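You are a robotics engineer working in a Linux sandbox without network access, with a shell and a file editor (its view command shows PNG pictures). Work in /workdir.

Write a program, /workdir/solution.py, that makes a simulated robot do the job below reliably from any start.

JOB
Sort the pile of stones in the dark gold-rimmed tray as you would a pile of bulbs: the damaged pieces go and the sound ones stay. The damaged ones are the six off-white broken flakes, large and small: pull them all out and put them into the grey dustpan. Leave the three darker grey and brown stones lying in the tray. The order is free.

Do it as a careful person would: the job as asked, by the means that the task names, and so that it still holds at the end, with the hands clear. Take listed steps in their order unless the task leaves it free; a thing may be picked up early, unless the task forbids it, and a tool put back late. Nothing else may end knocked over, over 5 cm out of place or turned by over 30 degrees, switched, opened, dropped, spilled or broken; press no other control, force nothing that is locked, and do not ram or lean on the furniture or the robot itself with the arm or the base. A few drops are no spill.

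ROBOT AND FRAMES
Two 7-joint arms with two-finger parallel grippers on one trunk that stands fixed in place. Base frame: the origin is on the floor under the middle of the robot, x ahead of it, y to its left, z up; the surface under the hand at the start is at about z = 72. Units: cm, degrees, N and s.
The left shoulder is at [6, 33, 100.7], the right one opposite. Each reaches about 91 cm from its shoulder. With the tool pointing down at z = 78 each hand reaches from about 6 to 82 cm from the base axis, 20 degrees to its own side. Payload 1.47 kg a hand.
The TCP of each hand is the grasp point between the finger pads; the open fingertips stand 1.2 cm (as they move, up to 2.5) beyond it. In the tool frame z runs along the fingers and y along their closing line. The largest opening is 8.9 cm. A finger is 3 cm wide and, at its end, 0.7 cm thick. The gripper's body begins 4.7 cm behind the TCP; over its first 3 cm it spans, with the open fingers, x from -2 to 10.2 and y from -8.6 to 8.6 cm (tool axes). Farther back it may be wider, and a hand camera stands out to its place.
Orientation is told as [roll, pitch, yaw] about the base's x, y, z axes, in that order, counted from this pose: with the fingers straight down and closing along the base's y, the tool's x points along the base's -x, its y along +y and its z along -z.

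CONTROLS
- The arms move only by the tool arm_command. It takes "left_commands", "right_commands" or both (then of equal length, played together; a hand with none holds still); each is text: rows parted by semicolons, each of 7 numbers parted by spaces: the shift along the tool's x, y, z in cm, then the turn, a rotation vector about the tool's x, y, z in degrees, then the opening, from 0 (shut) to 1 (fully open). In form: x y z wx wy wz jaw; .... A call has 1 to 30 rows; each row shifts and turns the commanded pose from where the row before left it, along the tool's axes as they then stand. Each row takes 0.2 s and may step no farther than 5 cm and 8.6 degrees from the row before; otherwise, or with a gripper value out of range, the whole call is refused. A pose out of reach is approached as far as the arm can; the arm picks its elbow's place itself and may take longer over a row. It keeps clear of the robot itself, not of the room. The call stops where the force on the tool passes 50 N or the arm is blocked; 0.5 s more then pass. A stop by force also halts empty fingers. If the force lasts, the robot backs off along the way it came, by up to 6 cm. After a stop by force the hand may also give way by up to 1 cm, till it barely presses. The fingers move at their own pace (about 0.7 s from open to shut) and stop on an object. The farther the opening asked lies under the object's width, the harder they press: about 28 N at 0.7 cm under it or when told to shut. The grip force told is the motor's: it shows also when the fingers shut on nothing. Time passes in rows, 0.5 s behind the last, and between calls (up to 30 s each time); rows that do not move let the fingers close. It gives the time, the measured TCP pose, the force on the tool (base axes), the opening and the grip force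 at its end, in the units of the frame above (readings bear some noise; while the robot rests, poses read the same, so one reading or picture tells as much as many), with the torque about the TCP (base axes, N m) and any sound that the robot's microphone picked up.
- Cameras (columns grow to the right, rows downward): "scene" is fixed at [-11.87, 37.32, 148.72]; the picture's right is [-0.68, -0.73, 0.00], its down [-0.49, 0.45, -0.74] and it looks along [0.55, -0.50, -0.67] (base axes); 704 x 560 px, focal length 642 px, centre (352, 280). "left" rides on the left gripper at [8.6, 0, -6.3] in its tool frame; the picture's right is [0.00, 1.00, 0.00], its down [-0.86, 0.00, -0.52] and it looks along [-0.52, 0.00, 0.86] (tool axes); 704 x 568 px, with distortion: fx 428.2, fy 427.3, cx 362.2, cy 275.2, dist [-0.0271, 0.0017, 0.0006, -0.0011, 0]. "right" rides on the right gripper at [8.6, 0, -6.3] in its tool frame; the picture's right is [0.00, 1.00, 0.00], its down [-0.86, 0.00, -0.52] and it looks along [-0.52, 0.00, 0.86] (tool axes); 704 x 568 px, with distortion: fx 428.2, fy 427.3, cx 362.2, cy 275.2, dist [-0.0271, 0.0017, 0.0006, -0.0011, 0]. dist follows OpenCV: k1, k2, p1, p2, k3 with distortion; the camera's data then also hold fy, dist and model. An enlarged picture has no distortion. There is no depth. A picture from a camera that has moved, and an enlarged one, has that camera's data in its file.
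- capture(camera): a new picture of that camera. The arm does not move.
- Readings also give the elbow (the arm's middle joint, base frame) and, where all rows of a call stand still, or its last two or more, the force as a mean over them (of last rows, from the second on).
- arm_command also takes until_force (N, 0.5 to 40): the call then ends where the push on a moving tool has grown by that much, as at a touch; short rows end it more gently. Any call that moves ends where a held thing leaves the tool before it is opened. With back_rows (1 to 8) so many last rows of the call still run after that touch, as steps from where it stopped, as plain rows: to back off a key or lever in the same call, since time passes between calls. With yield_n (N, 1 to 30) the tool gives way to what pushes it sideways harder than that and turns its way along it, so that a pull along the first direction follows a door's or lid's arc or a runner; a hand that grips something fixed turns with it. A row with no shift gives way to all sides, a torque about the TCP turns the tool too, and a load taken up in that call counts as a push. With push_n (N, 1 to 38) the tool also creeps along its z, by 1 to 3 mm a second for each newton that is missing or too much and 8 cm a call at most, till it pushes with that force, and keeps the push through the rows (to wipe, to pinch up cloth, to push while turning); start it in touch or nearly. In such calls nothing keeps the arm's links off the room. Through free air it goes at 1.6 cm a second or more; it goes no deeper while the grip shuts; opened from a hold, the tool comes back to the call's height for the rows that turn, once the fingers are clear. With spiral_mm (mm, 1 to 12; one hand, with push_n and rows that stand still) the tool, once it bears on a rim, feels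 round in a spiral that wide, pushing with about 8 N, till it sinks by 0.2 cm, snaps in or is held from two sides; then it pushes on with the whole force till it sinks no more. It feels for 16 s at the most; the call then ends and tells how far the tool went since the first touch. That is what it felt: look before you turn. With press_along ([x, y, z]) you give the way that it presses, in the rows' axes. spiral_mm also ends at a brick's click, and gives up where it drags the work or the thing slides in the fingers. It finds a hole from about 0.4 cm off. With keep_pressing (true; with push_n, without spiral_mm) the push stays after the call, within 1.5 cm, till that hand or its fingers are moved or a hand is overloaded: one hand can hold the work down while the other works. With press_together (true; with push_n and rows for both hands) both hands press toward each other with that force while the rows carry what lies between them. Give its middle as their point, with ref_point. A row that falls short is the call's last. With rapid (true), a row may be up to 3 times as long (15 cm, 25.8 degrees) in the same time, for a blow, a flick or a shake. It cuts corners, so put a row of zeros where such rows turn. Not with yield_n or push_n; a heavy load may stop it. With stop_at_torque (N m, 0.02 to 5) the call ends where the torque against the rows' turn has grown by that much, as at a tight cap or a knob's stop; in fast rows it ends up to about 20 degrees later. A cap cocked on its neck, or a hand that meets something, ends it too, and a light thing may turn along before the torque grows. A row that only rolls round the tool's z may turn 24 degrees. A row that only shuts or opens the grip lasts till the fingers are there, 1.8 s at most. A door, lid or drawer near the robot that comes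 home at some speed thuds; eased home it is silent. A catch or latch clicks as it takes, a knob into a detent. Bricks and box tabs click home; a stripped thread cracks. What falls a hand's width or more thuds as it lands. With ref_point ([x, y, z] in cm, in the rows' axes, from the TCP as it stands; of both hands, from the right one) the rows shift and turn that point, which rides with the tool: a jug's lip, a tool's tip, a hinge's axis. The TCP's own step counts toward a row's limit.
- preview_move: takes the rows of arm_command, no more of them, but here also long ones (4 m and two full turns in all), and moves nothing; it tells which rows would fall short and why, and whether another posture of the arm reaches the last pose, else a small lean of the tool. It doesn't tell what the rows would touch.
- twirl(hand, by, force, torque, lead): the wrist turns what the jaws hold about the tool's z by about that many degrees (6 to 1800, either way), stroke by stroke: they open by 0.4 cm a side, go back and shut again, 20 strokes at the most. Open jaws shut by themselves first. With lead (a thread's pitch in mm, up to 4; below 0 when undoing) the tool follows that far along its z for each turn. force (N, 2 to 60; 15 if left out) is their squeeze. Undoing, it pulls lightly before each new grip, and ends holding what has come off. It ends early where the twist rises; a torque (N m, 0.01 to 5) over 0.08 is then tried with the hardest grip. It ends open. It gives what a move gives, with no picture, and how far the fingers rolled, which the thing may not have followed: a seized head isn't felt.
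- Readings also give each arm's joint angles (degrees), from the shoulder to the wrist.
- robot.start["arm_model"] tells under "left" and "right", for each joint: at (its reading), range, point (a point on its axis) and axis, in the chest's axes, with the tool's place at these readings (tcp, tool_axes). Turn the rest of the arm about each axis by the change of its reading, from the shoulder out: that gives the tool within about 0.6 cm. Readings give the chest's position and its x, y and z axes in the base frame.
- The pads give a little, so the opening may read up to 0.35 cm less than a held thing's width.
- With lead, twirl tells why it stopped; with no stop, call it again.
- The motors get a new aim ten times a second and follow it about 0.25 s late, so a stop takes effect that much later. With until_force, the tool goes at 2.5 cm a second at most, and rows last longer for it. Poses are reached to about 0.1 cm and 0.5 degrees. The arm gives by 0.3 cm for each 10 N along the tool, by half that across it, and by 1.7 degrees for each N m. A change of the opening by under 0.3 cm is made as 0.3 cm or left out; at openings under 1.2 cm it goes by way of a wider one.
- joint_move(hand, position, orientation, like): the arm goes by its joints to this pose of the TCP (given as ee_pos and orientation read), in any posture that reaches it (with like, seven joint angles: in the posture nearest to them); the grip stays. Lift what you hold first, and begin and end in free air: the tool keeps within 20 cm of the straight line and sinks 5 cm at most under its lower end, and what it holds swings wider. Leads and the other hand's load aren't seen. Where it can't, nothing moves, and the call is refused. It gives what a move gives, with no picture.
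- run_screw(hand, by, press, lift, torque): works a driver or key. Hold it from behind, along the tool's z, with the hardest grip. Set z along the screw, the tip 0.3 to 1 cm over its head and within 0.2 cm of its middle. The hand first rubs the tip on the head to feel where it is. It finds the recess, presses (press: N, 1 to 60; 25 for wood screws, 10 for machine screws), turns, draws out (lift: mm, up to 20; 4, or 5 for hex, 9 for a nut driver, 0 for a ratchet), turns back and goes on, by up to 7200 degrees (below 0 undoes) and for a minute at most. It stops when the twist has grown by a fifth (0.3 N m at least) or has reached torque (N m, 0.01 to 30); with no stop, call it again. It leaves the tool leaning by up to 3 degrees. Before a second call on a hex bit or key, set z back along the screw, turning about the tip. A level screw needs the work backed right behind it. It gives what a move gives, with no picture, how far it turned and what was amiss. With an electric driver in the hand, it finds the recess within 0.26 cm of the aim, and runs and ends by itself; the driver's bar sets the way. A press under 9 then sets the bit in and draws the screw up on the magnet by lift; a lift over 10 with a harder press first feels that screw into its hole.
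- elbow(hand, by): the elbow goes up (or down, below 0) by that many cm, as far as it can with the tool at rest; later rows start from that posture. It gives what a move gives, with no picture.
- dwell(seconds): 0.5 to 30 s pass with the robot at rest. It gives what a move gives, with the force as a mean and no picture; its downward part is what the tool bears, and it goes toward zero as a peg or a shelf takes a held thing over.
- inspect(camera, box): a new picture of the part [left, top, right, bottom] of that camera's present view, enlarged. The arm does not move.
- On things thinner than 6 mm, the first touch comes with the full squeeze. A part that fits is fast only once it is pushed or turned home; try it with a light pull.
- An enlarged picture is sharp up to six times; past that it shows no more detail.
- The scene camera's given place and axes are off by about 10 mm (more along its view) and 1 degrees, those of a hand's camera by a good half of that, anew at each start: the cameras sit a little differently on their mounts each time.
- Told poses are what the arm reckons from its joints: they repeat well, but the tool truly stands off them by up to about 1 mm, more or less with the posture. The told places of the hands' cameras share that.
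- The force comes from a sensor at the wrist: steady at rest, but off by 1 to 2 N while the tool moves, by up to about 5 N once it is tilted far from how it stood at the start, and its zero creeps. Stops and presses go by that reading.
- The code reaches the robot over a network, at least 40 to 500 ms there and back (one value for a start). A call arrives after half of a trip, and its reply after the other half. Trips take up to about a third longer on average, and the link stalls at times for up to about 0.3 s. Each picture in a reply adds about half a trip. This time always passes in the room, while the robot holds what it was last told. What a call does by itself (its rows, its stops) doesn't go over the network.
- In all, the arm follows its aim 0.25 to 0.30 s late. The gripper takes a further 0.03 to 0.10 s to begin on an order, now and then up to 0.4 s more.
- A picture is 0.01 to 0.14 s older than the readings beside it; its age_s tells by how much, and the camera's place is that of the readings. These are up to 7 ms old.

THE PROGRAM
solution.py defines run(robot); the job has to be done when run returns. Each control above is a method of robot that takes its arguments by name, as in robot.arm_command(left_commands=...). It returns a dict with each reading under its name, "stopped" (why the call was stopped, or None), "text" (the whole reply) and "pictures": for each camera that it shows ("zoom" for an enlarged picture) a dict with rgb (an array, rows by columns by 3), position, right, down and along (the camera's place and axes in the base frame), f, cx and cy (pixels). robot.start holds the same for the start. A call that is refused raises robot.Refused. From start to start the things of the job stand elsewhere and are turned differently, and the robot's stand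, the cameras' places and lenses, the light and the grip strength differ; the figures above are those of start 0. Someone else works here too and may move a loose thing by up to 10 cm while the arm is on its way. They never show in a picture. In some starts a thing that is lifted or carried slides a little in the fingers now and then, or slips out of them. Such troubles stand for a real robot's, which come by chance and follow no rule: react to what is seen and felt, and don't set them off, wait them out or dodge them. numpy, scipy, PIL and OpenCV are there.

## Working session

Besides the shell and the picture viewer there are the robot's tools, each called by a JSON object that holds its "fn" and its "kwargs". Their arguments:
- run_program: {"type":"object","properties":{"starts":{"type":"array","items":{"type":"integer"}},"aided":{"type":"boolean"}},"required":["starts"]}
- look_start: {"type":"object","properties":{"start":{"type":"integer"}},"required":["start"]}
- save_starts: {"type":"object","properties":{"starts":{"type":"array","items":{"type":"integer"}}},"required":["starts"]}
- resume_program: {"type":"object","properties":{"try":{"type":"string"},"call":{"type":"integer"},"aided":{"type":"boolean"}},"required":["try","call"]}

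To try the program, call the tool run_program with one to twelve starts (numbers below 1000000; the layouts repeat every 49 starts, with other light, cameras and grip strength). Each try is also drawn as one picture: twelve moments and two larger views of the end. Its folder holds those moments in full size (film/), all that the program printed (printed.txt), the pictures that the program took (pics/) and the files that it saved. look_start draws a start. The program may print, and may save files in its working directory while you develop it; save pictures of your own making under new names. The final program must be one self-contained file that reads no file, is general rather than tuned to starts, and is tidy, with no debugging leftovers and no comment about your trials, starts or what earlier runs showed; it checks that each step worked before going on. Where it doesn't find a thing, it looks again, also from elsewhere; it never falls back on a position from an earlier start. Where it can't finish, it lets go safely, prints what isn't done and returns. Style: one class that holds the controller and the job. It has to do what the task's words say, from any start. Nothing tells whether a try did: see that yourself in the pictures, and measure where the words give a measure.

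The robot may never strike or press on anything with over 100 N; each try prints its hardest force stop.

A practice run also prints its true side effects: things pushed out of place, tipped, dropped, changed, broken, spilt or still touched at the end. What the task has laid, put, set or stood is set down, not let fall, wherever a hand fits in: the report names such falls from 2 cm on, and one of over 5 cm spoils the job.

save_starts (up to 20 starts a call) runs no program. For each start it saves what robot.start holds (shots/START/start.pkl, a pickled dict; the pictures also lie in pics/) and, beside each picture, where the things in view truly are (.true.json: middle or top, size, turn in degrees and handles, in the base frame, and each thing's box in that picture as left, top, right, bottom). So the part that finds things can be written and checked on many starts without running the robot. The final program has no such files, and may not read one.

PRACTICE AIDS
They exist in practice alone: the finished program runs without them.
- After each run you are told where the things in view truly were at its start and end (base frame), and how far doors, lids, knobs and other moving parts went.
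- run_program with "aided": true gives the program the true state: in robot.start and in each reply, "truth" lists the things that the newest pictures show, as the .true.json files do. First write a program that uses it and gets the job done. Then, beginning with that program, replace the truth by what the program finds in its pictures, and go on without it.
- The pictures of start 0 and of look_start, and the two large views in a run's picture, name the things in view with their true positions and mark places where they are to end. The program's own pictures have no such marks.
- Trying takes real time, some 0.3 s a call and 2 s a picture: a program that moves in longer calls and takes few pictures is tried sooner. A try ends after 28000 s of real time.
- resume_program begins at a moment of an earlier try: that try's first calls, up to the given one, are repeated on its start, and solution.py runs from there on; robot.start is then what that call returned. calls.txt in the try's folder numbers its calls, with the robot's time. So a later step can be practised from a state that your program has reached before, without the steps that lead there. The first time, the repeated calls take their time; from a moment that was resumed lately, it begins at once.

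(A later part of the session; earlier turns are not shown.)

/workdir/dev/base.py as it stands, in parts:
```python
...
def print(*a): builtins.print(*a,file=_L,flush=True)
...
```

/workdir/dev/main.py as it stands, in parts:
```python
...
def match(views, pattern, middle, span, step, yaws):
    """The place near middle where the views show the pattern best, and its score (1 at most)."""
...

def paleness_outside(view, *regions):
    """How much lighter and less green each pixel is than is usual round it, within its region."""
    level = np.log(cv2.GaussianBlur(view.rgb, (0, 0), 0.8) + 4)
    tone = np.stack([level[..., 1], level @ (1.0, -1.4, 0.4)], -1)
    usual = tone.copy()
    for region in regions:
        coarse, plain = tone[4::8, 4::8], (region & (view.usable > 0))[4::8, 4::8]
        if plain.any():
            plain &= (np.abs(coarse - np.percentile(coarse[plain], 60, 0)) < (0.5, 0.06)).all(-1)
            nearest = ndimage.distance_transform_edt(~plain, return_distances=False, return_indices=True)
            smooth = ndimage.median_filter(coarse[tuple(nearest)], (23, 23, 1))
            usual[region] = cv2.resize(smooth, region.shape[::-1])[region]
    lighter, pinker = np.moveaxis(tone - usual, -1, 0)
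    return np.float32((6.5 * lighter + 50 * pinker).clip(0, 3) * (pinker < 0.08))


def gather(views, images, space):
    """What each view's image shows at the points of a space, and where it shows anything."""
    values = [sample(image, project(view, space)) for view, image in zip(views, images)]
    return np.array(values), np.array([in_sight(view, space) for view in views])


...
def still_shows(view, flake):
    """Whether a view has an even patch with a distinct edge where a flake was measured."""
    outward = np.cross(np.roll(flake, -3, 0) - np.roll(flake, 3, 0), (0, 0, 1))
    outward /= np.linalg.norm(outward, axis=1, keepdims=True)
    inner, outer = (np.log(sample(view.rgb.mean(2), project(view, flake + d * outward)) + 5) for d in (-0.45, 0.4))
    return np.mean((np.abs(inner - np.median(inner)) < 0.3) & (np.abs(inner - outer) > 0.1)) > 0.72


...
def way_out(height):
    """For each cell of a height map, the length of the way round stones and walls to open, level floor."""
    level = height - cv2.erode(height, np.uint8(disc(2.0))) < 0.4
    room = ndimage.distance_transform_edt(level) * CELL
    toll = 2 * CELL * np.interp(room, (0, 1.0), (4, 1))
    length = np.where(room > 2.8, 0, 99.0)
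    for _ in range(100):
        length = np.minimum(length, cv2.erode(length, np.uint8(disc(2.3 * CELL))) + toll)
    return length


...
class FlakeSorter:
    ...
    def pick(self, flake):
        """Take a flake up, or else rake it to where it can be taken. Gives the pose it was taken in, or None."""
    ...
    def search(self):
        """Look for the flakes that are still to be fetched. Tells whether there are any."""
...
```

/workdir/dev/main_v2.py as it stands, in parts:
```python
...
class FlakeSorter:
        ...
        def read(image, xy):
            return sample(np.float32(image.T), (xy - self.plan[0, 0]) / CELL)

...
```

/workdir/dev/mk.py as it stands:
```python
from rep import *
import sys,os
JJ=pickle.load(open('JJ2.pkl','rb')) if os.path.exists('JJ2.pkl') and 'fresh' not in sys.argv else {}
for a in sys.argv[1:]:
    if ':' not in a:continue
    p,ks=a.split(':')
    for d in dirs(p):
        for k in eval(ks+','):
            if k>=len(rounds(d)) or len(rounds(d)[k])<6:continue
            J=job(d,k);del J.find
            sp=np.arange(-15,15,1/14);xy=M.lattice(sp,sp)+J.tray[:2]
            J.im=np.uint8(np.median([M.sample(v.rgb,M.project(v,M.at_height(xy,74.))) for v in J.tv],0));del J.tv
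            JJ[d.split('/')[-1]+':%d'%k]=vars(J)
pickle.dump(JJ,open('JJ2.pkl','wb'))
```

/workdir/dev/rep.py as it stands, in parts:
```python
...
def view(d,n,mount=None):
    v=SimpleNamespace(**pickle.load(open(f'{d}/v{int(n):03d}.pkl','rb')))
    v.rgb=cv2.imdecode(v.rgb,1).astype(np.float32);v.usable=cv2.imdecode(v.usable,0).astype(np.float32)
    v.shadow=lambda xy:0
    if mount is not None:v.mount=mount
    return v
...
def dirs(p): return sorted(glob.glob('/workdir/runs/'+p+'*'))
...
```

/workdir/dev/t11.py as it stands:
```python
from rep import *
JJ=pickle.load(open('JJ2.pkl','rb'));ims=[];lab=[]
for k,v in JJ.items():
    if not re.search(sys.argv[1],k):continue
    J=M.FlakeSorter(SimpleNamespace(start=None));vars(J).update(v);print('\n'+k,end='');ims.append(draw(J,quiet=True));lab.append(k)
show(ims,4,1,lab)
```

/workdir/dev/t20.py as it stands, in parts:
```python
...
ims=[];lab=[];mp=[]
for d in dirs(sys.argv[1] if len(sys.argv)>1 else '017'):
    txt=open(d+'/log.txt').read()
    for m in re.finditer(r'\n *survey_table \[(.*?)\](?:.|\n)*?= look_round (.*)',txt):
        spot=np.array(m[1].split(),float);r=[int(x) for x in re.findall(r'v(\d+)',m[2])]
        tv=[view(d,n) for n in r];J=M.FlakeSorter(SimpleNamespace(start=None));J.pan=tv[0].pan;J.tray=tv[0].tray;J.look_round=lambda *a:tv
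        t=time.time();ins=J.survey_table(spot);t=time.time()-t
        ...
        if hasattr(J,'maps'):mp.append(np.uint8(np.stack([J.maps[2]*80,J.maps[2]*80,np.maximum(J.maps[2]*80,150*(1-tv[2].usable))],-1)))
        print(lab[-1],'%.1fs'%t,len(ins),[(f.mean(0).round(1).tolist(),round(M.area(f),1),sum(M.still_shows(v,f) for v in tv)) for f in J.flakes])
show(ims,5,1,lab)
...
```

```bash
cd /workdir && python dev/picks.py 018 '01?!' | cut -c1-240; cat runs/018*/printed.txt; grep -h -E "= (survey_table|search)" runs/018*/log.txt | grep -v True | cut -c1-200; cd dev; python t20.py 018; ls ../runs/018_start116 | grep -v pkl
```

```text
116 4 p(-8.9,1.8,73.83) | s0.49 az0 (-8.9,1.8) l(0.07,0.00) w3.11 d #74 tip73.31 b0.53 #76 tip73.29 b0.55 gap2.91 F 2.7 HELD SLIP#84@[ 45. -39.  81.] LOST S0 S0 S3
116 1 p(8.1,2.4,75.14) | s0.50 az8 (8.0,2.4) l(0.13,0.03) w1.66 d #136 tip74.69 b0.47 #138 tip74.64 b0.52 gap1.40 F 1.7 HELD in S1
116 0 p(9.0,-3.9,74.44) | s0.02 az60 (9.7,-4.3) l(0.03,0.07) w4.31 d RAKE s1.77 way[-0.74 -4.19] MISS S1
116 ? p(7.2,-7.7,74.07) | s-0.07 az52 (7.6,-7.9) l(0.03,0.10) w4.02 d RAKE s2.51 way[-3.99 -1.45] MISS S1
116 ? p(3.1,-8.6,73.99) | s0.41 az75 (3.1,-8.6) l(0.00,0.03) w2.93 d #212 tip73.35 b0.63 #214 tip73.31 b0.67 gap1.88 F 5.5 HELD in S0 S0 S0
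117 1 p(8.1,2.6,75.11) | s0.45 az0 (8.1,2.2) l(0.17,0.00) w1.91 d #101 tip74.53 b0.59 #103 tip74.49 b0.63 gap1.41 F 0.4 HELD in S1
117 0 p(9.0,-3.8,74.38) | s0.01 az165 (9.1,-3.8) l(0.23,-0.10) w2.21 d RAKE s2.76 way[-1.8  -4.93] MISS S1
117 ? p(6.7,-8.1,74.10) | s0.18 az135 (6.3,-8.3) l(0.00,0.07) w2.99 d RAKE s1.77 way[-2.22 -0.39] MISS S1
117 ? p(4.8,-8.4,73.97) | s0.33 az90 (3.6,-8.6) l(0.00,0.03) w2.68 d #174 tip73.37 b0.57 #176 tip73.36 b0.58 gap1.89 F 5.5 HELD in S0 S0 S0
118 1 p(8.1,2.6,75.01) | s0.39 az0 (8.0,2.6) l(0.00,-0.07) w1.92 d #104 tip74.66 b0.34 #106 tip74.70 b0.30 gap1.49 F 3.0 HELD in S1
118 0 p(9.5,-4.0,74.62) | s0.21 az150 (9.5,-4.0) l(0.23,-0.17) w2.07 d RAKE s1.34 way[-0.94 -2.58] MISS S1
118 ? p(8.9,-5.6,74.03) | s-0.11 az52 (8.9,-5.6) l(-0.10,0.13) w4.43 d RAKE s1.72 way[-1.37 -2.38] MISS S1
118 ? p(7.2,-7.4,74.04) | s-0.15 az60 (8.0,-7.8) l(-0.03,0.17) w4.21 d RAKE s1.97 way[-2.87 -2.41] MISS S1
118 ? p(4.3,-9.1,73.98) | s0.33 az82 (3.1,-9.1) l(0.00,0.07) w2.60 d #202 tip73.29 b0.71 #204 tip73.29 b0.71 gap2.59 F 2.5 HELD in S0 S0 S0
119 1 p(8.1,2.4,75.04) | s0.38 az0 (8.1,2.0) l(0.03,-0.10) w1.92 d #100 tip74.62 b0.39 #102 tip74.72 b0.29 gap1.43 F 3.3 HELD in S1
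119 0 p(9.6,-4.0,74.61) | s0.15 az150 (9.7,-4.0) l(0.23,-0.17) w2.09 d RAKE s1.72 way[-2.12 -3.68] MISS S1
119 ? p(7.2,-7.2,74.00) | s-0.13 az45 (7.2,-7.1) l(0.07,0.07) w4.31 d RAKE s2.53 way[-2.81 -1.62] MISS S1
119 ? p(4.5,-8.1,73.97) | s0.36 az82 (3.3,-8.1) l(0.00,0.00) w2.61 d #175 tip73.30 b0.73 #177 tip73.22 b0.81 gap1.88 F 5.3 HELD in S0 S0 S0
      = survey_table (mean[-3.39 -5.82],mean[ 2.17 -0.58],mean[-2.46  5.85]) cpu 3.3
        = survey_table (mean[ 2.16 -8.34],mean[-3.18 -6.66],mean[ 2.23 -0.75],mean[-4.19  0.2 ],mean[-2.69  5.64],mean[0.65 6.81]) cpu 3.3
    = search False cpu 6.4
        = survey_table (mean[ 3.22 -8.19],mean[ 2.4  -3.33],mean[-3.   -5.85],mean[3.25 8.56],mean[-2.7   0.53],mean[-2.77  7.11]) cpu 3.5
    = search False cpu 6.4
        = survey_table (mean[-2.84  6.6 ],mean[3.11 7.98],mean[-2.13  0.18],mean[ 2.55 -3.23],mean[-3.17 -5.74],mean[ 3.6  -8.32]) cpu 3.8
    = search False cpu 6.7
        = survey_table (mean[ 2.98 -8.13],mean[-3.17 -5.95],mean[ 1.96 -2.5 ],mean[-2.48 -0.15],mean[-3.14  6.44],mean[2.83 7.87]) cpu 3.5
    = search False cpu 6.4
116 93 4.3s 3 []
116 245 4.6s 6 []
117 207 3.9s 6 []
118 234 4.1s 6 []
119 208 4.0s 6 []
calls.txt
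film
film.png
log.txt
pics
printed.txt
solution.py
```

View /workdir/dev/m.png

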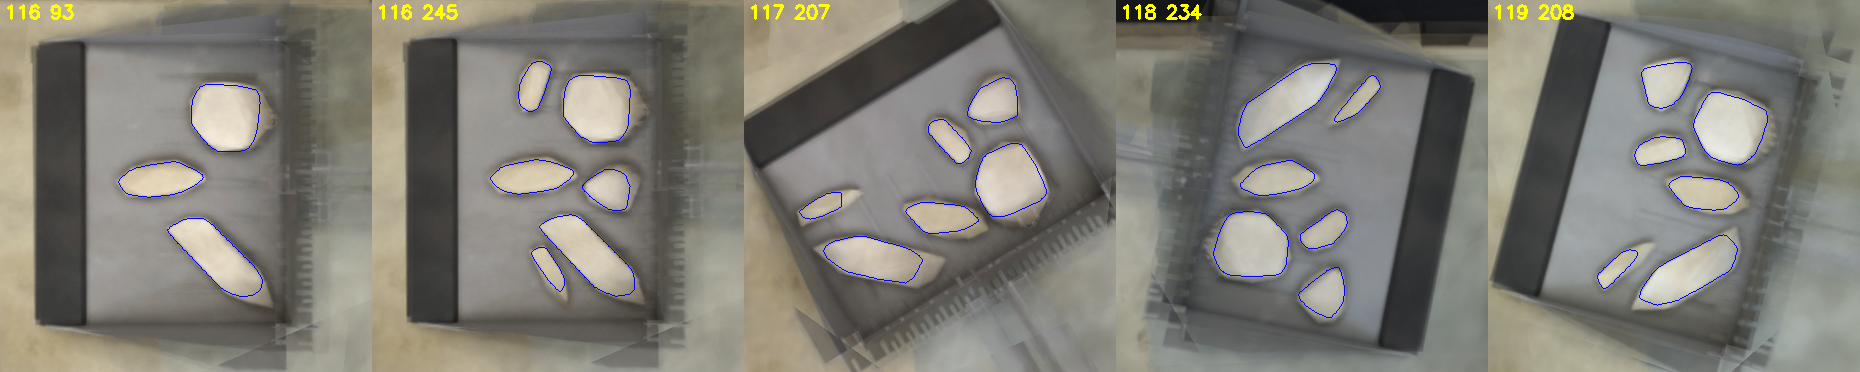

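```bash
cd /workdir/dev && cp main.py main_v5.py && python - <<'E'
s=open('main.py').read()
a=s.index('def paleness_outside');b=s.index('def gather')
s=s[:a]+'''def paleness_outside(view, table, pan):
    """How much lighter, less green and (in the pan) less blue each pixel is than its surroundings."""
    level = np.log(cv2.GaussianBlur(view.rgb, (0, 0), 0.8) + 4)
    tone = level @ np.array([(0, 1, 0), (1, -1.4, 0.4), (1, 0, -1)]).T
    pale = np.zeros_like(view.usable)
    for region, weights in ((table, (6.5, 50, 0)), (pan, (6.5, 20, 12))):
        coarse, plain = tone[4::8, 4::8], (region & (view.usable > 0))[4::8, 4::8]
        if plain.any():
            plain &= (np.abs(coarse - np.percentile(coarse[plain], 60, 0)) < (0.5, 0.06, 0.3)).all(-1)
            nearest = ndimage.distance_transform_edt(~plain, return_distances=False, return_indices=True)
            excess = tone - cv2.resize(ndimage.median_filter(coarse[tuple(nearest)], (23, 23, 1)), pale.shape[::-1])
            pale[region] = ((excess @ weights).clip(0, 3) * (excess[..., 1] < 0.08))[region]
    return pale


'''+s[b:]
open('main.py','w').write(s)
E
python t20.py 018; cp m.png m2.png; python mk.py fresh 018_start116:7,8 018_start117:4,5 018_start118:5,6 018_start119:4,5 && python t11.py .
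```

```text
116 93 3.9s 3 []
116 245 4.5s 6 []
117 207 4.3s 6 []
118 234 5.1s 6 []
119 208 4.7s 6 []

018_start116:7
  ? [ 7.21 -7.75] r0.84 az 53 [0.03 0.1 ] w 4.02 score -0.04 RAKE [-3.99 -1.45] [-0.03  0.18] 2.49 t0.3
018_start116:8
  ? [ 3.15 -8.61] r0.89 az 75 [-0.03  0.03] w 2.94 score 0.41
018_start117:4
  ? [ 6.68 -8.09] r0.86 az 135 [0.   0.07] w 3.00 score 0.15 RAKE [-2.22 -0.39] [-0.    0.17] 1.76 t0.4
018_start117:5
  ? [ 4.74 -8.38] r0.84 az 128 [0. 0.] w 2.60 score 0.28
018_start118:5
  ? [ 7.22 -7.42] r0.87 az 52 [-0.03  0.17] w 4.36 score -0.11 RAKE [-2.49 -2.09] [-0.01  0.23] 1.91 t0.3
018_start118:6
  ? [ 4.32 -9.14] r0.82 az 82 [0.   0.07] w 2.59 score 0.34
018_start119:4
  ? [ 7.19 -7.16] r0.84 az 60 [-0.03  0.17] w 4.00 score -0.13 RAKE [-2.81 -1.62] [-0.05  0.14] 2.52 t0.3
018_start119:5
  ? [ 4.48 -8.11] r0.85 az 82 [0. 0.] w 2.64 score 0.35
```

View /workdir/dev/m.png

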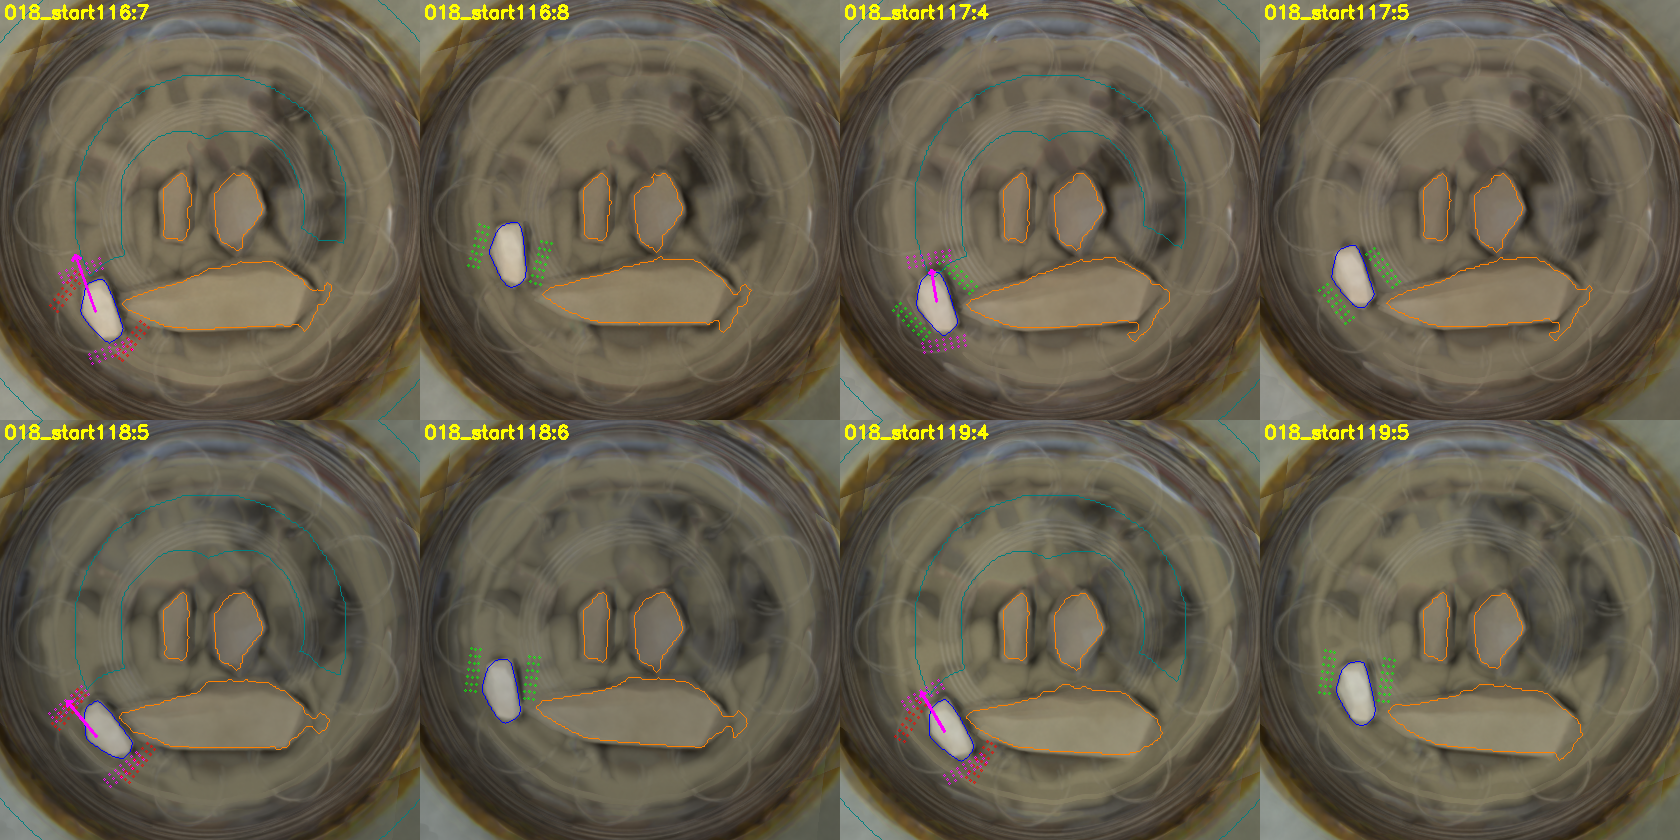

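View /workdir/dev/m2.png

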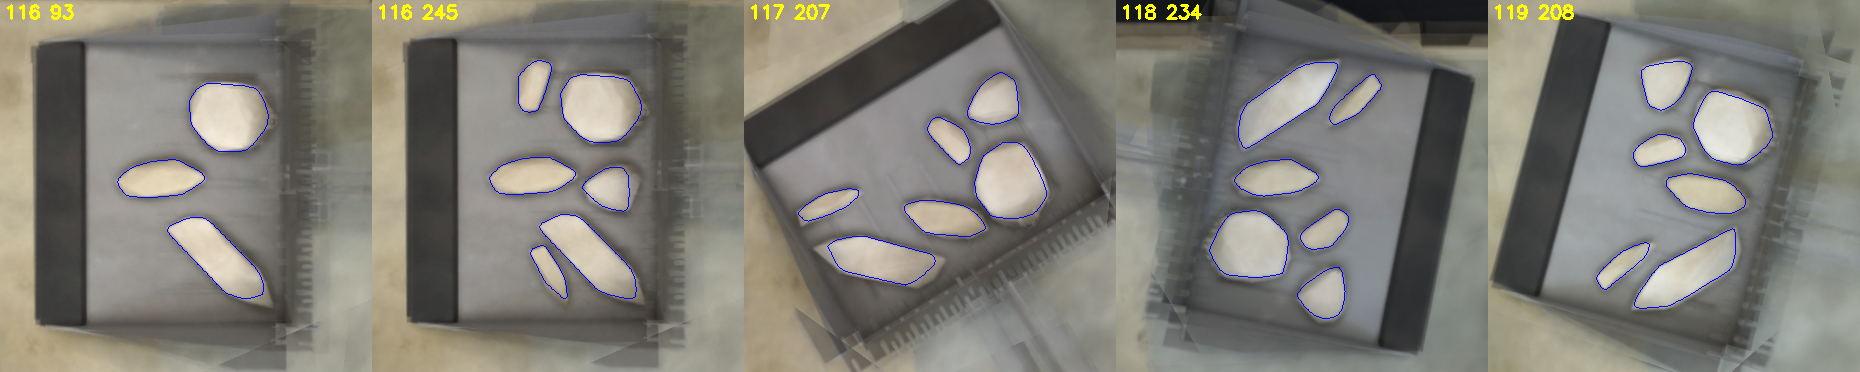

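```bash
cd /workdir && sed -i 's/np.where(room > 2.8, 0, 99.0)/np.where(room > 3.4, 0, 99.0)/' dev/main.py && (cat dev/main.py dev/trace.py dev/drop.py; echo "_DROPS.update({1:'table',2:'wall',3:'tray',4:'rim',5:(10.5,-6),6:'any',7:'any'})") > solution.py
```

```text
(no output)
```

{"fn": "run_program", "kwargs": {"starts": [120,121,122,123], "aided": true}}

```text
start 120: the program ran to its end; ended at 2480 s after 1108 calls; force stops 0; side effects: none; picture: runs/019_start120/film.png
truly, at the start (base frame, cm): plaster chip middle [59.1, 14.1, 74.3], turned -99.0 degrees; dustpan middle [49.5, -23.2, 75.2], turned 77.0 degrees; plaster chip middle [58.1, 20.9, 75.2], turned -90.0 degrees; plaster chip middle [50.0, 17.4, 75.5], turned -93.0 degrees; plaster chip middle [48.1, 27.2, 74.2], turned 0.0 degrees; plaster chip middle [41.1, 19.8, 73.7], turned -90.0 degrees; plaster chip middle [45.4, 10.0, 74.0], turned -30.0 degrees; plain tray middle [67.2, 73.7, 95.2], turned 36.0 degrees; plain tray middle [67.0, 73.5, 94.1], turned -90.0 degrees; plain tray middle [66.7, 73.3, 93.0], turned 36.0 degrees; plain tray middle [67.5, 74.4, 96.3], turned -72.0 degrees; plain tray middle [66.7, 73.0, 91.8], turned 72.0 degrees; plain tray middle [67.7, 75.0, 97.4], turned -162.0 degrees; stone middle [50.2, 19.9, 74.1], turned 0.0 degrees; plain tray middle [66.6, 73.1, 90.7], turned 144.0 degrees; plain tray middle [66.6, 72.9, 89.6], turned 72.0 degrees
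truly, at the end (base frame, cm): plaster chip middle [55.5, -24.7, 72.9], turned 163.0 degrees; dustpan middle [49.5, -23.2, 75.2], turned 77.0 degrees; plaster chip middle [50.3, -18.1, 73.1], turned 44.0 degrees; plaster chip middle [48.2, -22.3, 73.0], turned 145.0 degrees; plaster chip middle [58.8, -19.9, 73.4], turned -85.0 degrees; plaster chip middle [53.7, -18.9, 72.9], turned 49.0 degrees; plaster chip middle [42.9, -22.6, 73.1], turned -13.0 degrees; lid of the wax tin middle [57.0, -50.0, 74.1], turned -90.0 degrees; tin of wax middle [57.0, -50.0, 73.2], turned -90.0 degrees; knotted plastic bag middle [38.4, 69.5, 74.0]; felt buffing block middle [55.0, -58.5, 73.7], turned -10.0 degrees

start 121: the program ran to its end; ended at 11259 s after 6186 calls; force stops 1, the hardest at 50 N; side effects: none; picture: runs/019_start121/film.png
truly, at the start (base frame, cm): plaster chip middle [54.1, 4.1, 74.3], turned -99.0 degrees; dustpan middle [54.3, -36.6, 75.2], turned 12.0 degrees; plaster chip middle [53.1, 10.9, 75.2], turned -90.0 degrees; plaster chip middle [45.0, 7.4, 75.5], turned -93.0 degrees; plaster chip middle [43.1, 17.2, 74.2], turned 0.0 degrees; plaster chip middle [36.1, 9.8, 73.7], turned -90.0 degrees; plaster chip middle [40.4, 0.0, 74.0], turned -30.0 degrees; stone middle [45.2, 9.9, 74.1], turned 0.0 degrees; stone middle [44.8, 5.5, 73.9], turned 0.0 degrees; plain tray middle [45.0, 8.0, 74.1], turned -90.0 degrees; brick chip middle [52.4, 8.9, 74.0], turned -90.0 degrees
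truly, at the end (base frame, cm): plaster chip middle [53.5, -29.7, 72.9], turned -163.0 degrees; dustpan middle [54.3, -36.6, 75.2], turned 12.0 degrees; plaster chip middle [56.5, -40.0, 73.1], turned -151.0 degrees; plaster chip middle [59.1, -28.7, 73.1], turned 65.0 degrees; plaster chip middle [58.5, -42.8, 73.0], turned -5.0 degrees; plaster chip middle [60.2, -35.7, 73.0], turned -151.0 degrees; plaster chip middle [53.2, -35.1, 73.1], turned -49.0 degrees; knotted plastic bag middle [33.4, 59.5, 74.0]; stone middle [45.3, 10.0, 74.1], turned 0.0 degrees; plain tray middle [45.0, 8.0, 74.1], turned -90.0 degrees; plain tray middle [62.2, 63.7, 95.2], turned 36.0 degrees; plain tray middle [62.5, 64.4, 96.3], turned -72.0 degrees; plain tray middle [62.7, 65.0, 97.4], turned -162.0 degrees; stone middle [44.8, 5.5, 73.9], turned 0.0 degrees; plain tray middle [62.0, 63.5, 94.1], turned -90.0 degrees; plain tray middle [61.7, 63.3, 93.0], turned 36.0 degrees
Not all six flakes are known to be in the dustpan: 1 could not be gripped.

start 122: the program ran to its end; ended at 1533 s after 752 calls; force stops 0; side effects: none; picture: runs/019_start122/film.png
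truly, at the start (base frame, cm): plaster chip middle [54.1, 14.1, 74.3], turned -99.0 degrees; dustpan middle [53.5, -29.0, 75.2], turned 4.0 degrees; plaster chip middle [53.1, 20.9, 75.2], turned -90.0 degrees; plaster chip middle [45.0, 17.4, 75.5], turned -93.0 degrees; plaster chip middle [43.1, 27.2, 74.2], turned 0.0 degrees; plaster chip middle [36.1, 19.8, 73.7], turned -90.0 degrees; plaster chip middle [40.4, 10.0, 74.0], turned -30.0 degrees; stone middle [45.2, 19.9, 74.1], turned 0.0 degrees; brick chip middle [52.4, 18.9, 74.0], turned -90.0 degrees; plain tray middle [45.0, 18.0, 74.1], turned -90.0 degrees; stone middle [44.8, 15.5, 73.9], turned 0.0 degrees; denim rag middle [86.6, 26.1, 107.4], its own corners [[69.4, 30.3, 107.5], [83.3, 10.6, 106.8], [102.4, 23.6, 107.4], [92.2, 44.0, 107.5]], 100% lying open
truly, at the end (base frame, cm): plaster chip middle [55.3, -35.7, 72.9], turned -169.0 degrees; dustpan middle [53.5, -29.0, 75.2], turned 5.0 degrees; plaster chip middle [56.7, -17.7, 72.9], turned -166.0 degrees; plaster chip middle [55.4, -29.8, 73.3], turned 74.0 degrees; plaster chip middle [60.5, -22.5, 73.4], turned 52.0 degrees; plaster chip middle [53.1, -22.1, 72.9], turned 170.0 degrees; plaster chip middle [61.0, -36.1, 73.2], turned 179.0 degrees; lid of the wax tin middle [52.0, -50.0, 74.1], turned -90.0 degrees; tin of wax middle [52.0, -50.0, 73.2], turned -90.0 degrees; blue ring punch middle [81.0, -34.0, 77.6], turned -90.0 degrees; yellow dot punch middle [81.3, -38.3, 77.6], turned -90.0 degrees; green star punch middle [81.0, -42.0, 77.6], turned -90.0 degrees; felt buffing block middle [50.0, -58.5, 73.7], turned -10.0 degrees; white line punch middle [80.7, -46.0, 77.6], turned -90.0 degrees; brass scriber middle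 [81.0, -48.9, 78.6], turned -90.0 degrees; punch block middle [81.0, -40.0, 74.1], turned -90.0 degrees

start 123: the program ran to its end; ended at 2069 s after 939 calls; force stops 0; side effects: none; picture: runs/019_start123/film.png
truly, at the start (base frame, cm): plaster chip middle [59.1, 9.1, 74.3], turned -99.0 degrees; dustpan middle [47.5, -25.5, 75.2], turned -141.0 degrees; plaster chip middle [58.1, 15.9, 75.2], turned -90.0 degrees; plaster chip middle [50.0, 12.4, 75.5], turned -93.0 degrees; plaster chip middle [48.1, 22.2, 74.2], turned 0.0 degrees; plaster chip middle [41.1, 14.8, 73.7], turned -90.0 degrees; plaster chip middle [45.4, 5.0, 74.0], turned -30.0 degrees; stone middle [49.8, 10.5, 73.9], turned 0.0 degrees; stone middle [50.2, 14.9, 74.1], turned 0.0 degrees; plain tray middle [50.0, 13.0, 74.1], turned -90.0 degrees; brick chip middle [57.4, 13.9, 74.0], turned -90.0 degrees; knotted plastic bag middle [38.4, 64.5, 74.0]
truly, at the end (base frame, cm): plaster chip middle [51.8, -30.8, 72.9], turned -53.0 degrees; dustpan middle [47.4, -25.5, 75.2], turned -141.0 degrees; plaster chip middle [48.7, -26.5, 72.8], turned 30.0 degrees; plaster chip middle [39.3, -24.8, 73.1], turned -74.0 degrees; plaster chip middle [43.5, -29.9, 73.0], turned -77.0 degrees; plaster chip middle [48.8, -34.2, 73.0], turned 137.0 degrees; plaster chip middle [43.6, -20.5, 73.1], turned -62.0 degrees; knotted plastic bag middle [38.4, 64.5, 74.0]; lid of the wax tin middle [57.0, -55.0, 74.1], turned -90.0 degrees; tin of wax middle [57.0, -55.0, 73.2], turned -90.0 degrees
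```

```bash
cd /workdir; cat > dev/flow.py <<'E'
import re,sys,glob
for d in sorted(glob.glob('/workdir/runs/'+sys.argv[1]+'*')):
    out=[];n=0
    for l in open(d+'/log.txt'):
        l=l.strip()
        if m:=re.match(r'#(\d+)',l):n=m[1]
        f=lambda s:','.join('%.1f'%float(x) for x in s.split()[:2])
        if m:=re.match(r'survey_table \[(.*?)\]',l):out.append('T(%s)'%','.join('%.0f'%float(x) for x in m[1].split()[:2]))
        elif l.startswith('survey_tray'):out.append('tray')
        elif l.startswith('= survey_table'):out[-1]+='p%d'%l.count('mean')
        elif l.startswith('flakes (') and not out[-1].endswith(';'):out[-1]+='=%d;'%l.count('mean')
        elif m:=re.match(r'pick mean\[(.*?)\]',l):out.append('\n#%s pick(%s)'%(n,f(m[1])))
        elif m:=re.match(r'= plan_grip \{score=(\S+?)[ }]',l):out.append('g'+m[1])
        elif m:=re.match(r'rake \{score=(\S+).*way=\[(.*?)\]',l):out.append('RAKE(%s)'%f(m[2]))
        elif l.startswith('= hover False'):out.append('gone')
        elif l.startswith('= seat_fingers False'):out.append('high')
        elif l.startswith('= pinch None'):out.append('MISS')
        elif l.startswith('= deliver True'):out.append('IN')
        elif l.startswith('DROP'):out.append('DROP')
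        elif l.startswith('= pan_has_moved True'):out.append('PANMOVED')
        if re.search('limit|block',l[-50:]):out.append('FORCE#%s'%n)
    print(d[-12:],' '.join(out)[:int(sys.argv[2]) if len(sys.argv)>2 else 2500])
E
python dev/flow.py 019 2200
```

```text
019_start120 tray=6; 
#22 pick(49.8,17.6) g0.52 DROP T(50,-20)p0=1; tray=5; 
#68 pick(48.1,27.2) g0.41 DROP T(50,-20)p0=0; tray=4; 
#114 pick(41.0,19.8) g0.50 DROP T(50,-20)p0=0; tray=4; 
#161 pick(45.7,7.5) g-0.67 RAKE(4.2,-0.7) tray=4; 
#184 pick(48.6,7.4) g-0.09 RAKE(3.2,1.9) tray=4; 
#207 pick(51.5,9.7) g0.25 DROP T(50,-20)p0=0; tray=3; 
#251 pick(45.0,10.7) g0.53 DROP T(51,-20)p0=1; tray=2; 
#299 pick(58.0,20.4) g0.26 DROP T(50,-20)p0=1; tray=2; 
#346 pick(55.0,10.1) g-0.00 DROP T(50,-20)p0=2; tray=1; 
#394 pick(59.4,13.9) g-0.07 RAKE(-0.6,-1.1) tray=1; 
#418 pick(58.5,12.9) g-0.02 IN tray=0; T(50,-20)p1=1; T(58,-11)p1=4; 
#482 pick(58.5,-10.8) g0.56 IN tray=0; T(50,-20)p2=1; T(53,-6)p1=3; 
#543 pick(52.7,-5.0) g0.45 IN tray=0; T(50,-20)p3=1; T(49,-4)p1=3; 
#604 pick(50.8,-2.4) g-0.52 RAKE(4.4,-3.7) tray=0; T(50,-20)p3=1; T(56,-5)p2=3; 
#655 pick(56.0,-4.5) g0.29 IN 
#672 pick(57.3,1.1) g-0.04 gone tray=0; T(50,-20)p4=0; T(51,-0)p0=2; 
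#721 pick(56.8,2.1) g-0.38 gone tray=0; T(50,-20)p4=0; T(58,5)p0=2; 
#775 pick(56.7,2.1) g-0.52 RAKE(-5.0,-2.9) tray=0; T(50,-20)p4=0; T(58,-11)p4=2; T(53,1)p0=4; 
#840 pick(53.1,0.4) g-5.00 tray=0; T(50,-20)p4=0; T(58,-11)p4=2; T(53,1)p0=3; 
#898 pick(53.1,0.5) g0.46 IN 
#919 pick(48.7,-0.4) g0.14 gone tray=0; T(50,-20)p5=0; T(58,-11)p5=1; T(49,-0)p0=1; 
#982 pick(49.0,-0.1) g0.29 gone tray=0; T(50,-20)p5=0; T(58,-11)p5=1; T(49,-0)p0=1; 
#1045 pick(49.0,-0.1) g0.32 IN tray=0; T(50,-20)p6=0;
019_start121 tray=6; 
#21 pick(44.8,7.7) g0.55 DROP T(58,-36)p0=0; tray=5; 
#68 pick(43.0,17.3) g0.49 DROP T(58,-36)p0=0; tray=4; 
#116 pick(36.0,9.9) g0.43 DROP T(58,-36)p0=0; tray=4; 
#165 pick(38.4,4.8) g0.58 DROP T(58,-36)p0=0; tray=3; 
#212 pick(40.2,0.3) g0.56 DROP T(58,-36)p0=1; tray=2; 
#256 pick(53.1,10.6) g0.44 DROP T(58,-36)p0=1; tray=1; 
#300 pick(54.2,4.3) g0.07 RAKE(-2.0,-5.4) tray=1; 
#321 pick(51.5,-0.3) g0.30 DROP T(58,-36)p0=2; tray=0; T(58,-36)p0=2; T(57,-21)p0=3; 
#403 pick(52.1,-14.4) g0.50 IN 
#418 pick(56.8,-20.6) g0.27 MISS tray=0; T(58,-36)p1=2; T(57,-21)p0=3; 
#476 pick(56.8,-20.5) g0.13 IN tray=0; T(58,-36)p2=1; T(72,-41)p1=1; 
#535 pick(71.7,-41.0) g0.49 IN tray=0; T(58,-36)p3=0; T(53,-22)p2=2; 
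#598 pick(50.9,-14.4) g0.22 IN tray=0; T(58,-36)p4=0; T(55,-17)p2=1; T(44,-12)p1=1; 
#673 pick(44.5,-11.6) g0.54 IN tray=0; T(58,-36)p5=0; T(55,-17)p2=0; T(69,-40)p5=0; T(44,-9)p0=0; T(38,4)p0=0; T(52,-23)p4=0; T(50,-16)p2=0; T(78,-36)p0=0; T(68,-18)p4=0; T(48,-18)p4=0; T(38,-36)p2=0; T(48,-53)p1=0; T(68,-53)p1=0; T(35,25)p0=3; T(22,25)p0=0; T(35,-9)p0=3; T(22,-12)p0=3; 
#923 pick(21.9,-12.1) g0.36 MISS tray=0; T(58,-36)p5=0; T(55,-17)p2=0; T(69,-40)p5=0; T(44,-9)p0=0; T(38,4)p0=0; T(52,-23)p4=0; T(50,-16)p2=0; T(78,-36)p0=0; T(68,-18)p4=0; T(48,-18)p4=0; T(38,-36)p2=0; T(48,-53)p1=0; T(68,-53)p1=0; T(35,25)p0=2; T(22,24)p0=0; T(35,-9)p0=3; T(22,-13)p0=3; 
#1168 pick(21.9,-11.4) g0.14 MISS tray=0; T(58,-36)p5=0; T(55,-17)p2=0; T(69,-40)p5=0; T(44,-9)p0=0; T(38,4)p0=0; T(52,-23)p4=0; T(50,-16)p2=0; T(78,-36)p0=0; T(68,-18)p3=0; T(48,-18)p4=0; T(38,-36)p2=0; T(48,-53)p2=0; T(68,-53)p2=0; T(35,25)p0=3; T(22,25)p0=0; T(35,-9)p0=2; T(22,-12)p0=3; 
#1413 pick(21.9,-11.5) g-0.08 MISS tray=0; T(58,-36)p5=0; T(55,-17)p2=0; T(69,-40)p5=0; T(44,-9)p0=0; T(38,4)p0=0; T(52,-23)p4=0; T(50,-16)p2=0; T(78,-36)p0=0; T(68,-18)p3=0; T(48,-18)p4=0; T(38,-36)p2=0; T(48,-53)p2=0; T(68,-53)p2=0; T(35,25)p0=2; T(22,24)p0=0; T(35,-9)p0=3; T(22,-13)p0=2; 
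#1658 pick(21.9,-11.8) g-0.30 MISS tray=0; T(58,-36)p5=0; T(55,-17)p2=0; T(69,-40)p5=0; T(44,-9)p0=0; T(38,4)p0=0; T(52,-23)p4=0; T(50,-16)p2=0; T(78,-36)p0=0; T(68,-18)p3=0; T(48,-18)p4=0; T(38,-36)p2=0; T(48,-53)p2=0; T(68,-53)p
019_start122 tray=6; 
#22 pick(45.0,17.6) g0.54 DROP T(58,-28)p0=1; tray=5; 
#68 pick(43.2,27.2) g0.46 DROP T(58,-29)p0=1; tray=4; 
#116 pick(36.2,19.9) g0.49 DROP T(58,-29)p0=1; tray=4; 
#165 pick(38.0,15.2) g0.50 DROP T(58,-29)p0=1; tray=3; 
#211 pick(40.2,10.3) g0.56 DROP T(58,-29)p0=2; tray=2; 
#260 pick(53.2,20.4) g0.39 DROP T(58,-29)p1=2; tray=1; 
#307 pick(54.6,14.0) g0.17 RAKE(-1.6,-2.8) tray=1; 
#327 pick(52.4,11.9) g0.00 RAKE(-3.7,-2.1) tray=1; 
#348 pick(48.9,10.4) g0.34 DROP T(58,-28)p2=2; tray=0; T(58,-28)p2=3; T(48,-15)p1=1; T(45,-5)p0=1; 
#439 pick(44.8,-4.8) g0.59 IN tray=0; T(58,-28)p3=2; T(55,-13)p2=1; 
#501 pick(52.1,-11.3) g-0.46 high g-5.00 tray=0; T(58,-29)p3=2; T(55,-13)p2=1; 
#554 pick(52.0,-11.4) g-0.29 IN tray=0; T(58,-28)p4=1; T(71,-36)p3=1; 
#618 pick(70.6,-35.7) g0.48 IN tray=0; T(58,-29)p4=0; T(54,-35)p4=0; T(54,-18)p3=1; T(47,-13)p3=1; 
#706 pick(46.6,-13.4) g0.46 IN tray=0; T(58,-28)p6=0;
019_start123 tray=6; 
#22 pick(49.6,12.5) g0.52 DROP T(44,-28)p0=0; tray=5; 
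#67 pick(47.9,22.1) g0.53 DROP T(44,-28)p0=0; tray=4; 
#113 pick(40.9,14.7) g0.50 DROP T(44,-28)p0=0; tray=4; 
#157 pick(41.0,7.2) g0.42 DROP T(44,-28)p0=0; tray=3; 
#204 pick(45.0,5.1) g0.55 DROP T(44,-28)p0=1; tray=2; 
#250 pick(57.9,15.4) g0.40 DROP T(44,-28)p0=1; tray=1; 
#298 pick(58.9,8.9) g0.09 RAKE(-1.9,-3.2) tray=1; 
#320 pick(57.1,5.8) g-0.18 RAKE(-4.1,-2.4) tray=1; 
#343 pick(52.7,4.2) g0.33 DROP T(44,-28)p0=1; tray=1; 
#389 pick(49.0,3.1) g0.40 IN tray=0; T(44,-28)p1=1; T(32,-31)p0=1; 
#452 pick(31.9,-31.1) g0.55 IN tray=0; T(44,-28)p2=0; T(51,-1)p0=3; T(55,-9)p1=2; 
#526 pick(54.5,-9.5) g0.44 IN tray=0; T(44,-28)p3=0; T(51,-1)p0=1; T(40,-4)p0=6; 
#600 pick(44.1,-7.0) g0.31 high g-5.00 tray=0; T(44,-28)p3=0; T(51,-1)p0=2; T(40,-4)p0=7; 
#666 pick(44.2,-7.3) g0.32 gone tray=0; T(44,-28)p3=0; T(51,-1)p0=1; T(40,-4)p0=7; 
#728 pick(39.9,-3.6) g0.49 T(44,-28)p3=0; tray=0; T(44,-28)p3=0; T(40,-4)p1=6; 
#800 pick(36.7,-1.6) g0.52 IN 
#817 pick(44.0,-6.6) g0.32 IN tray=0; T(44,-28)p5=0; T(51,-1)p0=1; T(47,-11)p3=1; 
#891 pick(46.5,-11.4) g0.34 IN tray=0; T(44,-28)p6=0;
```

```bash
cd /workdir/dev && python - <<'E'
s=open('t20.py').read()
s=s.replace("for d in dirs(sys.argv[1] if len(sys.argv)>1 else '017'):\n","for d,sel in [(d,a.split(':')[1:]) for a in sys.argv[1:] for d in dirs(a.split(':')[0])]:\n")
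s=s.replace("        tv=[view","        if sel and not any(int(x.split('-')[0])<=r[0]<=int(x.split('-')[1]) for x in sel):continue\n        tv=[view")
s=s.replace("sum(M.still_shows(v,f) for v in tv))","int(sum(M.still_shows(v,f) for v in tv)))")
open('t20.py','w').write(s)
E
python t20.py 019_start121:700-715:860-923 019_start123:575-600:655-666 019_start120:640-655:705-721:760-775:825-840:970-982; grep -n -B6 -A3 -E "limit|block" ../runs/019_start121/log.txt | cut -c1-220 | head -20
```

```text
121 708 4.6s 5 []
121 860 3.6s 1 [([81.7, -66.7, 73.3], 23.7, 2)]
121 874 2.9s 0 [([22.0, 13.0, 72.3], 12.0, 3), ([21.9, 25.8, 72.3], 20.0, 6)]
121 888 5.6s 0 []
121 901 2.8s 0 [([21.9, 0.1, 72.3], 17.9, 5), ([23.3, 4.1, 74.0], 3.1, 2), ([22.0, -11.8, 72.3], 9.7, 6)]
121 913 2.5s 0 [([7.5, -27.2, 75.5], 7.9, 3), ([21.8, 0.0, 72.5], 11.2, 6), ([21.9, -12.1, 72.5], 10.1, 6)]
123 576 4.2s 0 [([40.0, -3.7, 72.8], 15.1, 5)]
123 590 5.5s 0 [([26.7, 5.1, 72.4], 21.3, 4), ([26.8, -15.9, 72.4], 12.6, 2), ([26.8, -7.5, 72.4], 13.5, 5), ([39.9, -3.6, 72.8], 15.4, 6), ([44.1, -7.0, 72.5], 28.5, 5), ([46.2, -11.5, 74.1], 32.8, 6)]
123 656 5.4s 0 [([26.7, -0.8, 72.3], 29.2, 5), ([26.7, 10.0, 72.3], 8.9, 4), ([26.9, -15.7, 72.6], 11.7, 2), ([39.9, -3.7, 72.8], 15.3, 6), ([46.7, -12.2, 73.5], 35.4, 4), ([44.2, -7.3, 72.5], 31.9, 5)]
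120 645 4.8s 2 [([49.0, -0.1, 72.6], 5.9, 5), ([56.0, -4.6, 72.7], 26.7, 6), ([57.3, 1.2, 74.1], 18.5, 3)]
120 711 3.3s 0 [([48.9, -0.1, 72.6], 5.8, 4), ([56.8, 2.1, 74.3], 13.6, 4)]
120 765 2.8s 0 [([49.0, 0.1, 72.7], 4.7, 4), ([56.7, 2.1, 73.7], 13.5, 4)]
120 830 3.0s 0 [([48.8, -0.4, 72.7], 4.5, 5), ([49.3, 0.5, 72.9], 3.6, 4), ([53.1, 0.4, 73.5], 7.1, 6)]
120 972 2.5s 0 [([49.0, -0.0, 72.7], 6.0, 3)]
43842-        land [  21.95  -11.55   72.93 -180.      0.      0.  ] 0.90
43843-          #5495 move [  21.95  -11.55   73.85 -180.      0.      0.  ] step=0.20 until_force=2.00 -> True [  21.9   -11.58   73.87 -180.      0.      0.  ] F [-3.1, -1.3, 2.6] gap 7.33 0.1 t 10022.2 
43844-        = land None cpu 0.0
43845-      = seat_fingers True cpu 0.0
43846-      pinch {score=-1.75 level=[  21.95  -11.55   72.93 -180.      0.      0.  ] opening=8.89 width=7.11}
43847-        #5496 move [  21.9   -11.58   73.88 -180.      0.      0.  ] 6.81 -> True [  21.92  -11.56   73.9  -180.      0.      0.  ] F [-2.5, -0.8, 3.4] gap 6.85 0.2 t 10023.8 
43848:        #5497 move [  21.9   -11.58   73.88 -180.      0.      0.  ] 0 -> False [  21.92  -11.47   74.5  -180.      0.      0.  ] F [-2.6, -0.5, 3.0] gap 0.0 22.5 t 10025.8  the force on the tool passed its limit a
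43849-        #5498 move [  21.92  -11.47   74.5  -180.      0.      0.  ] 8.89 -> True [  21.95  -11.4    74.48 -180.     -0.      0.  ] F [-3.2, -0.7, 2.8] gap 8.83 0.0 t 10027.7 
43850-      = pinch None cpu 0.0
43851-      #5499 move [  21.95  -11.39   77.48 -180.     -0.      0.  ] step=1 -> True [  21.96  -11.44   77.54 -180.      0.      0.  ] F [-3.1, -0.9, 2.4] gap 8.83 0.1 t 10029.5 
```

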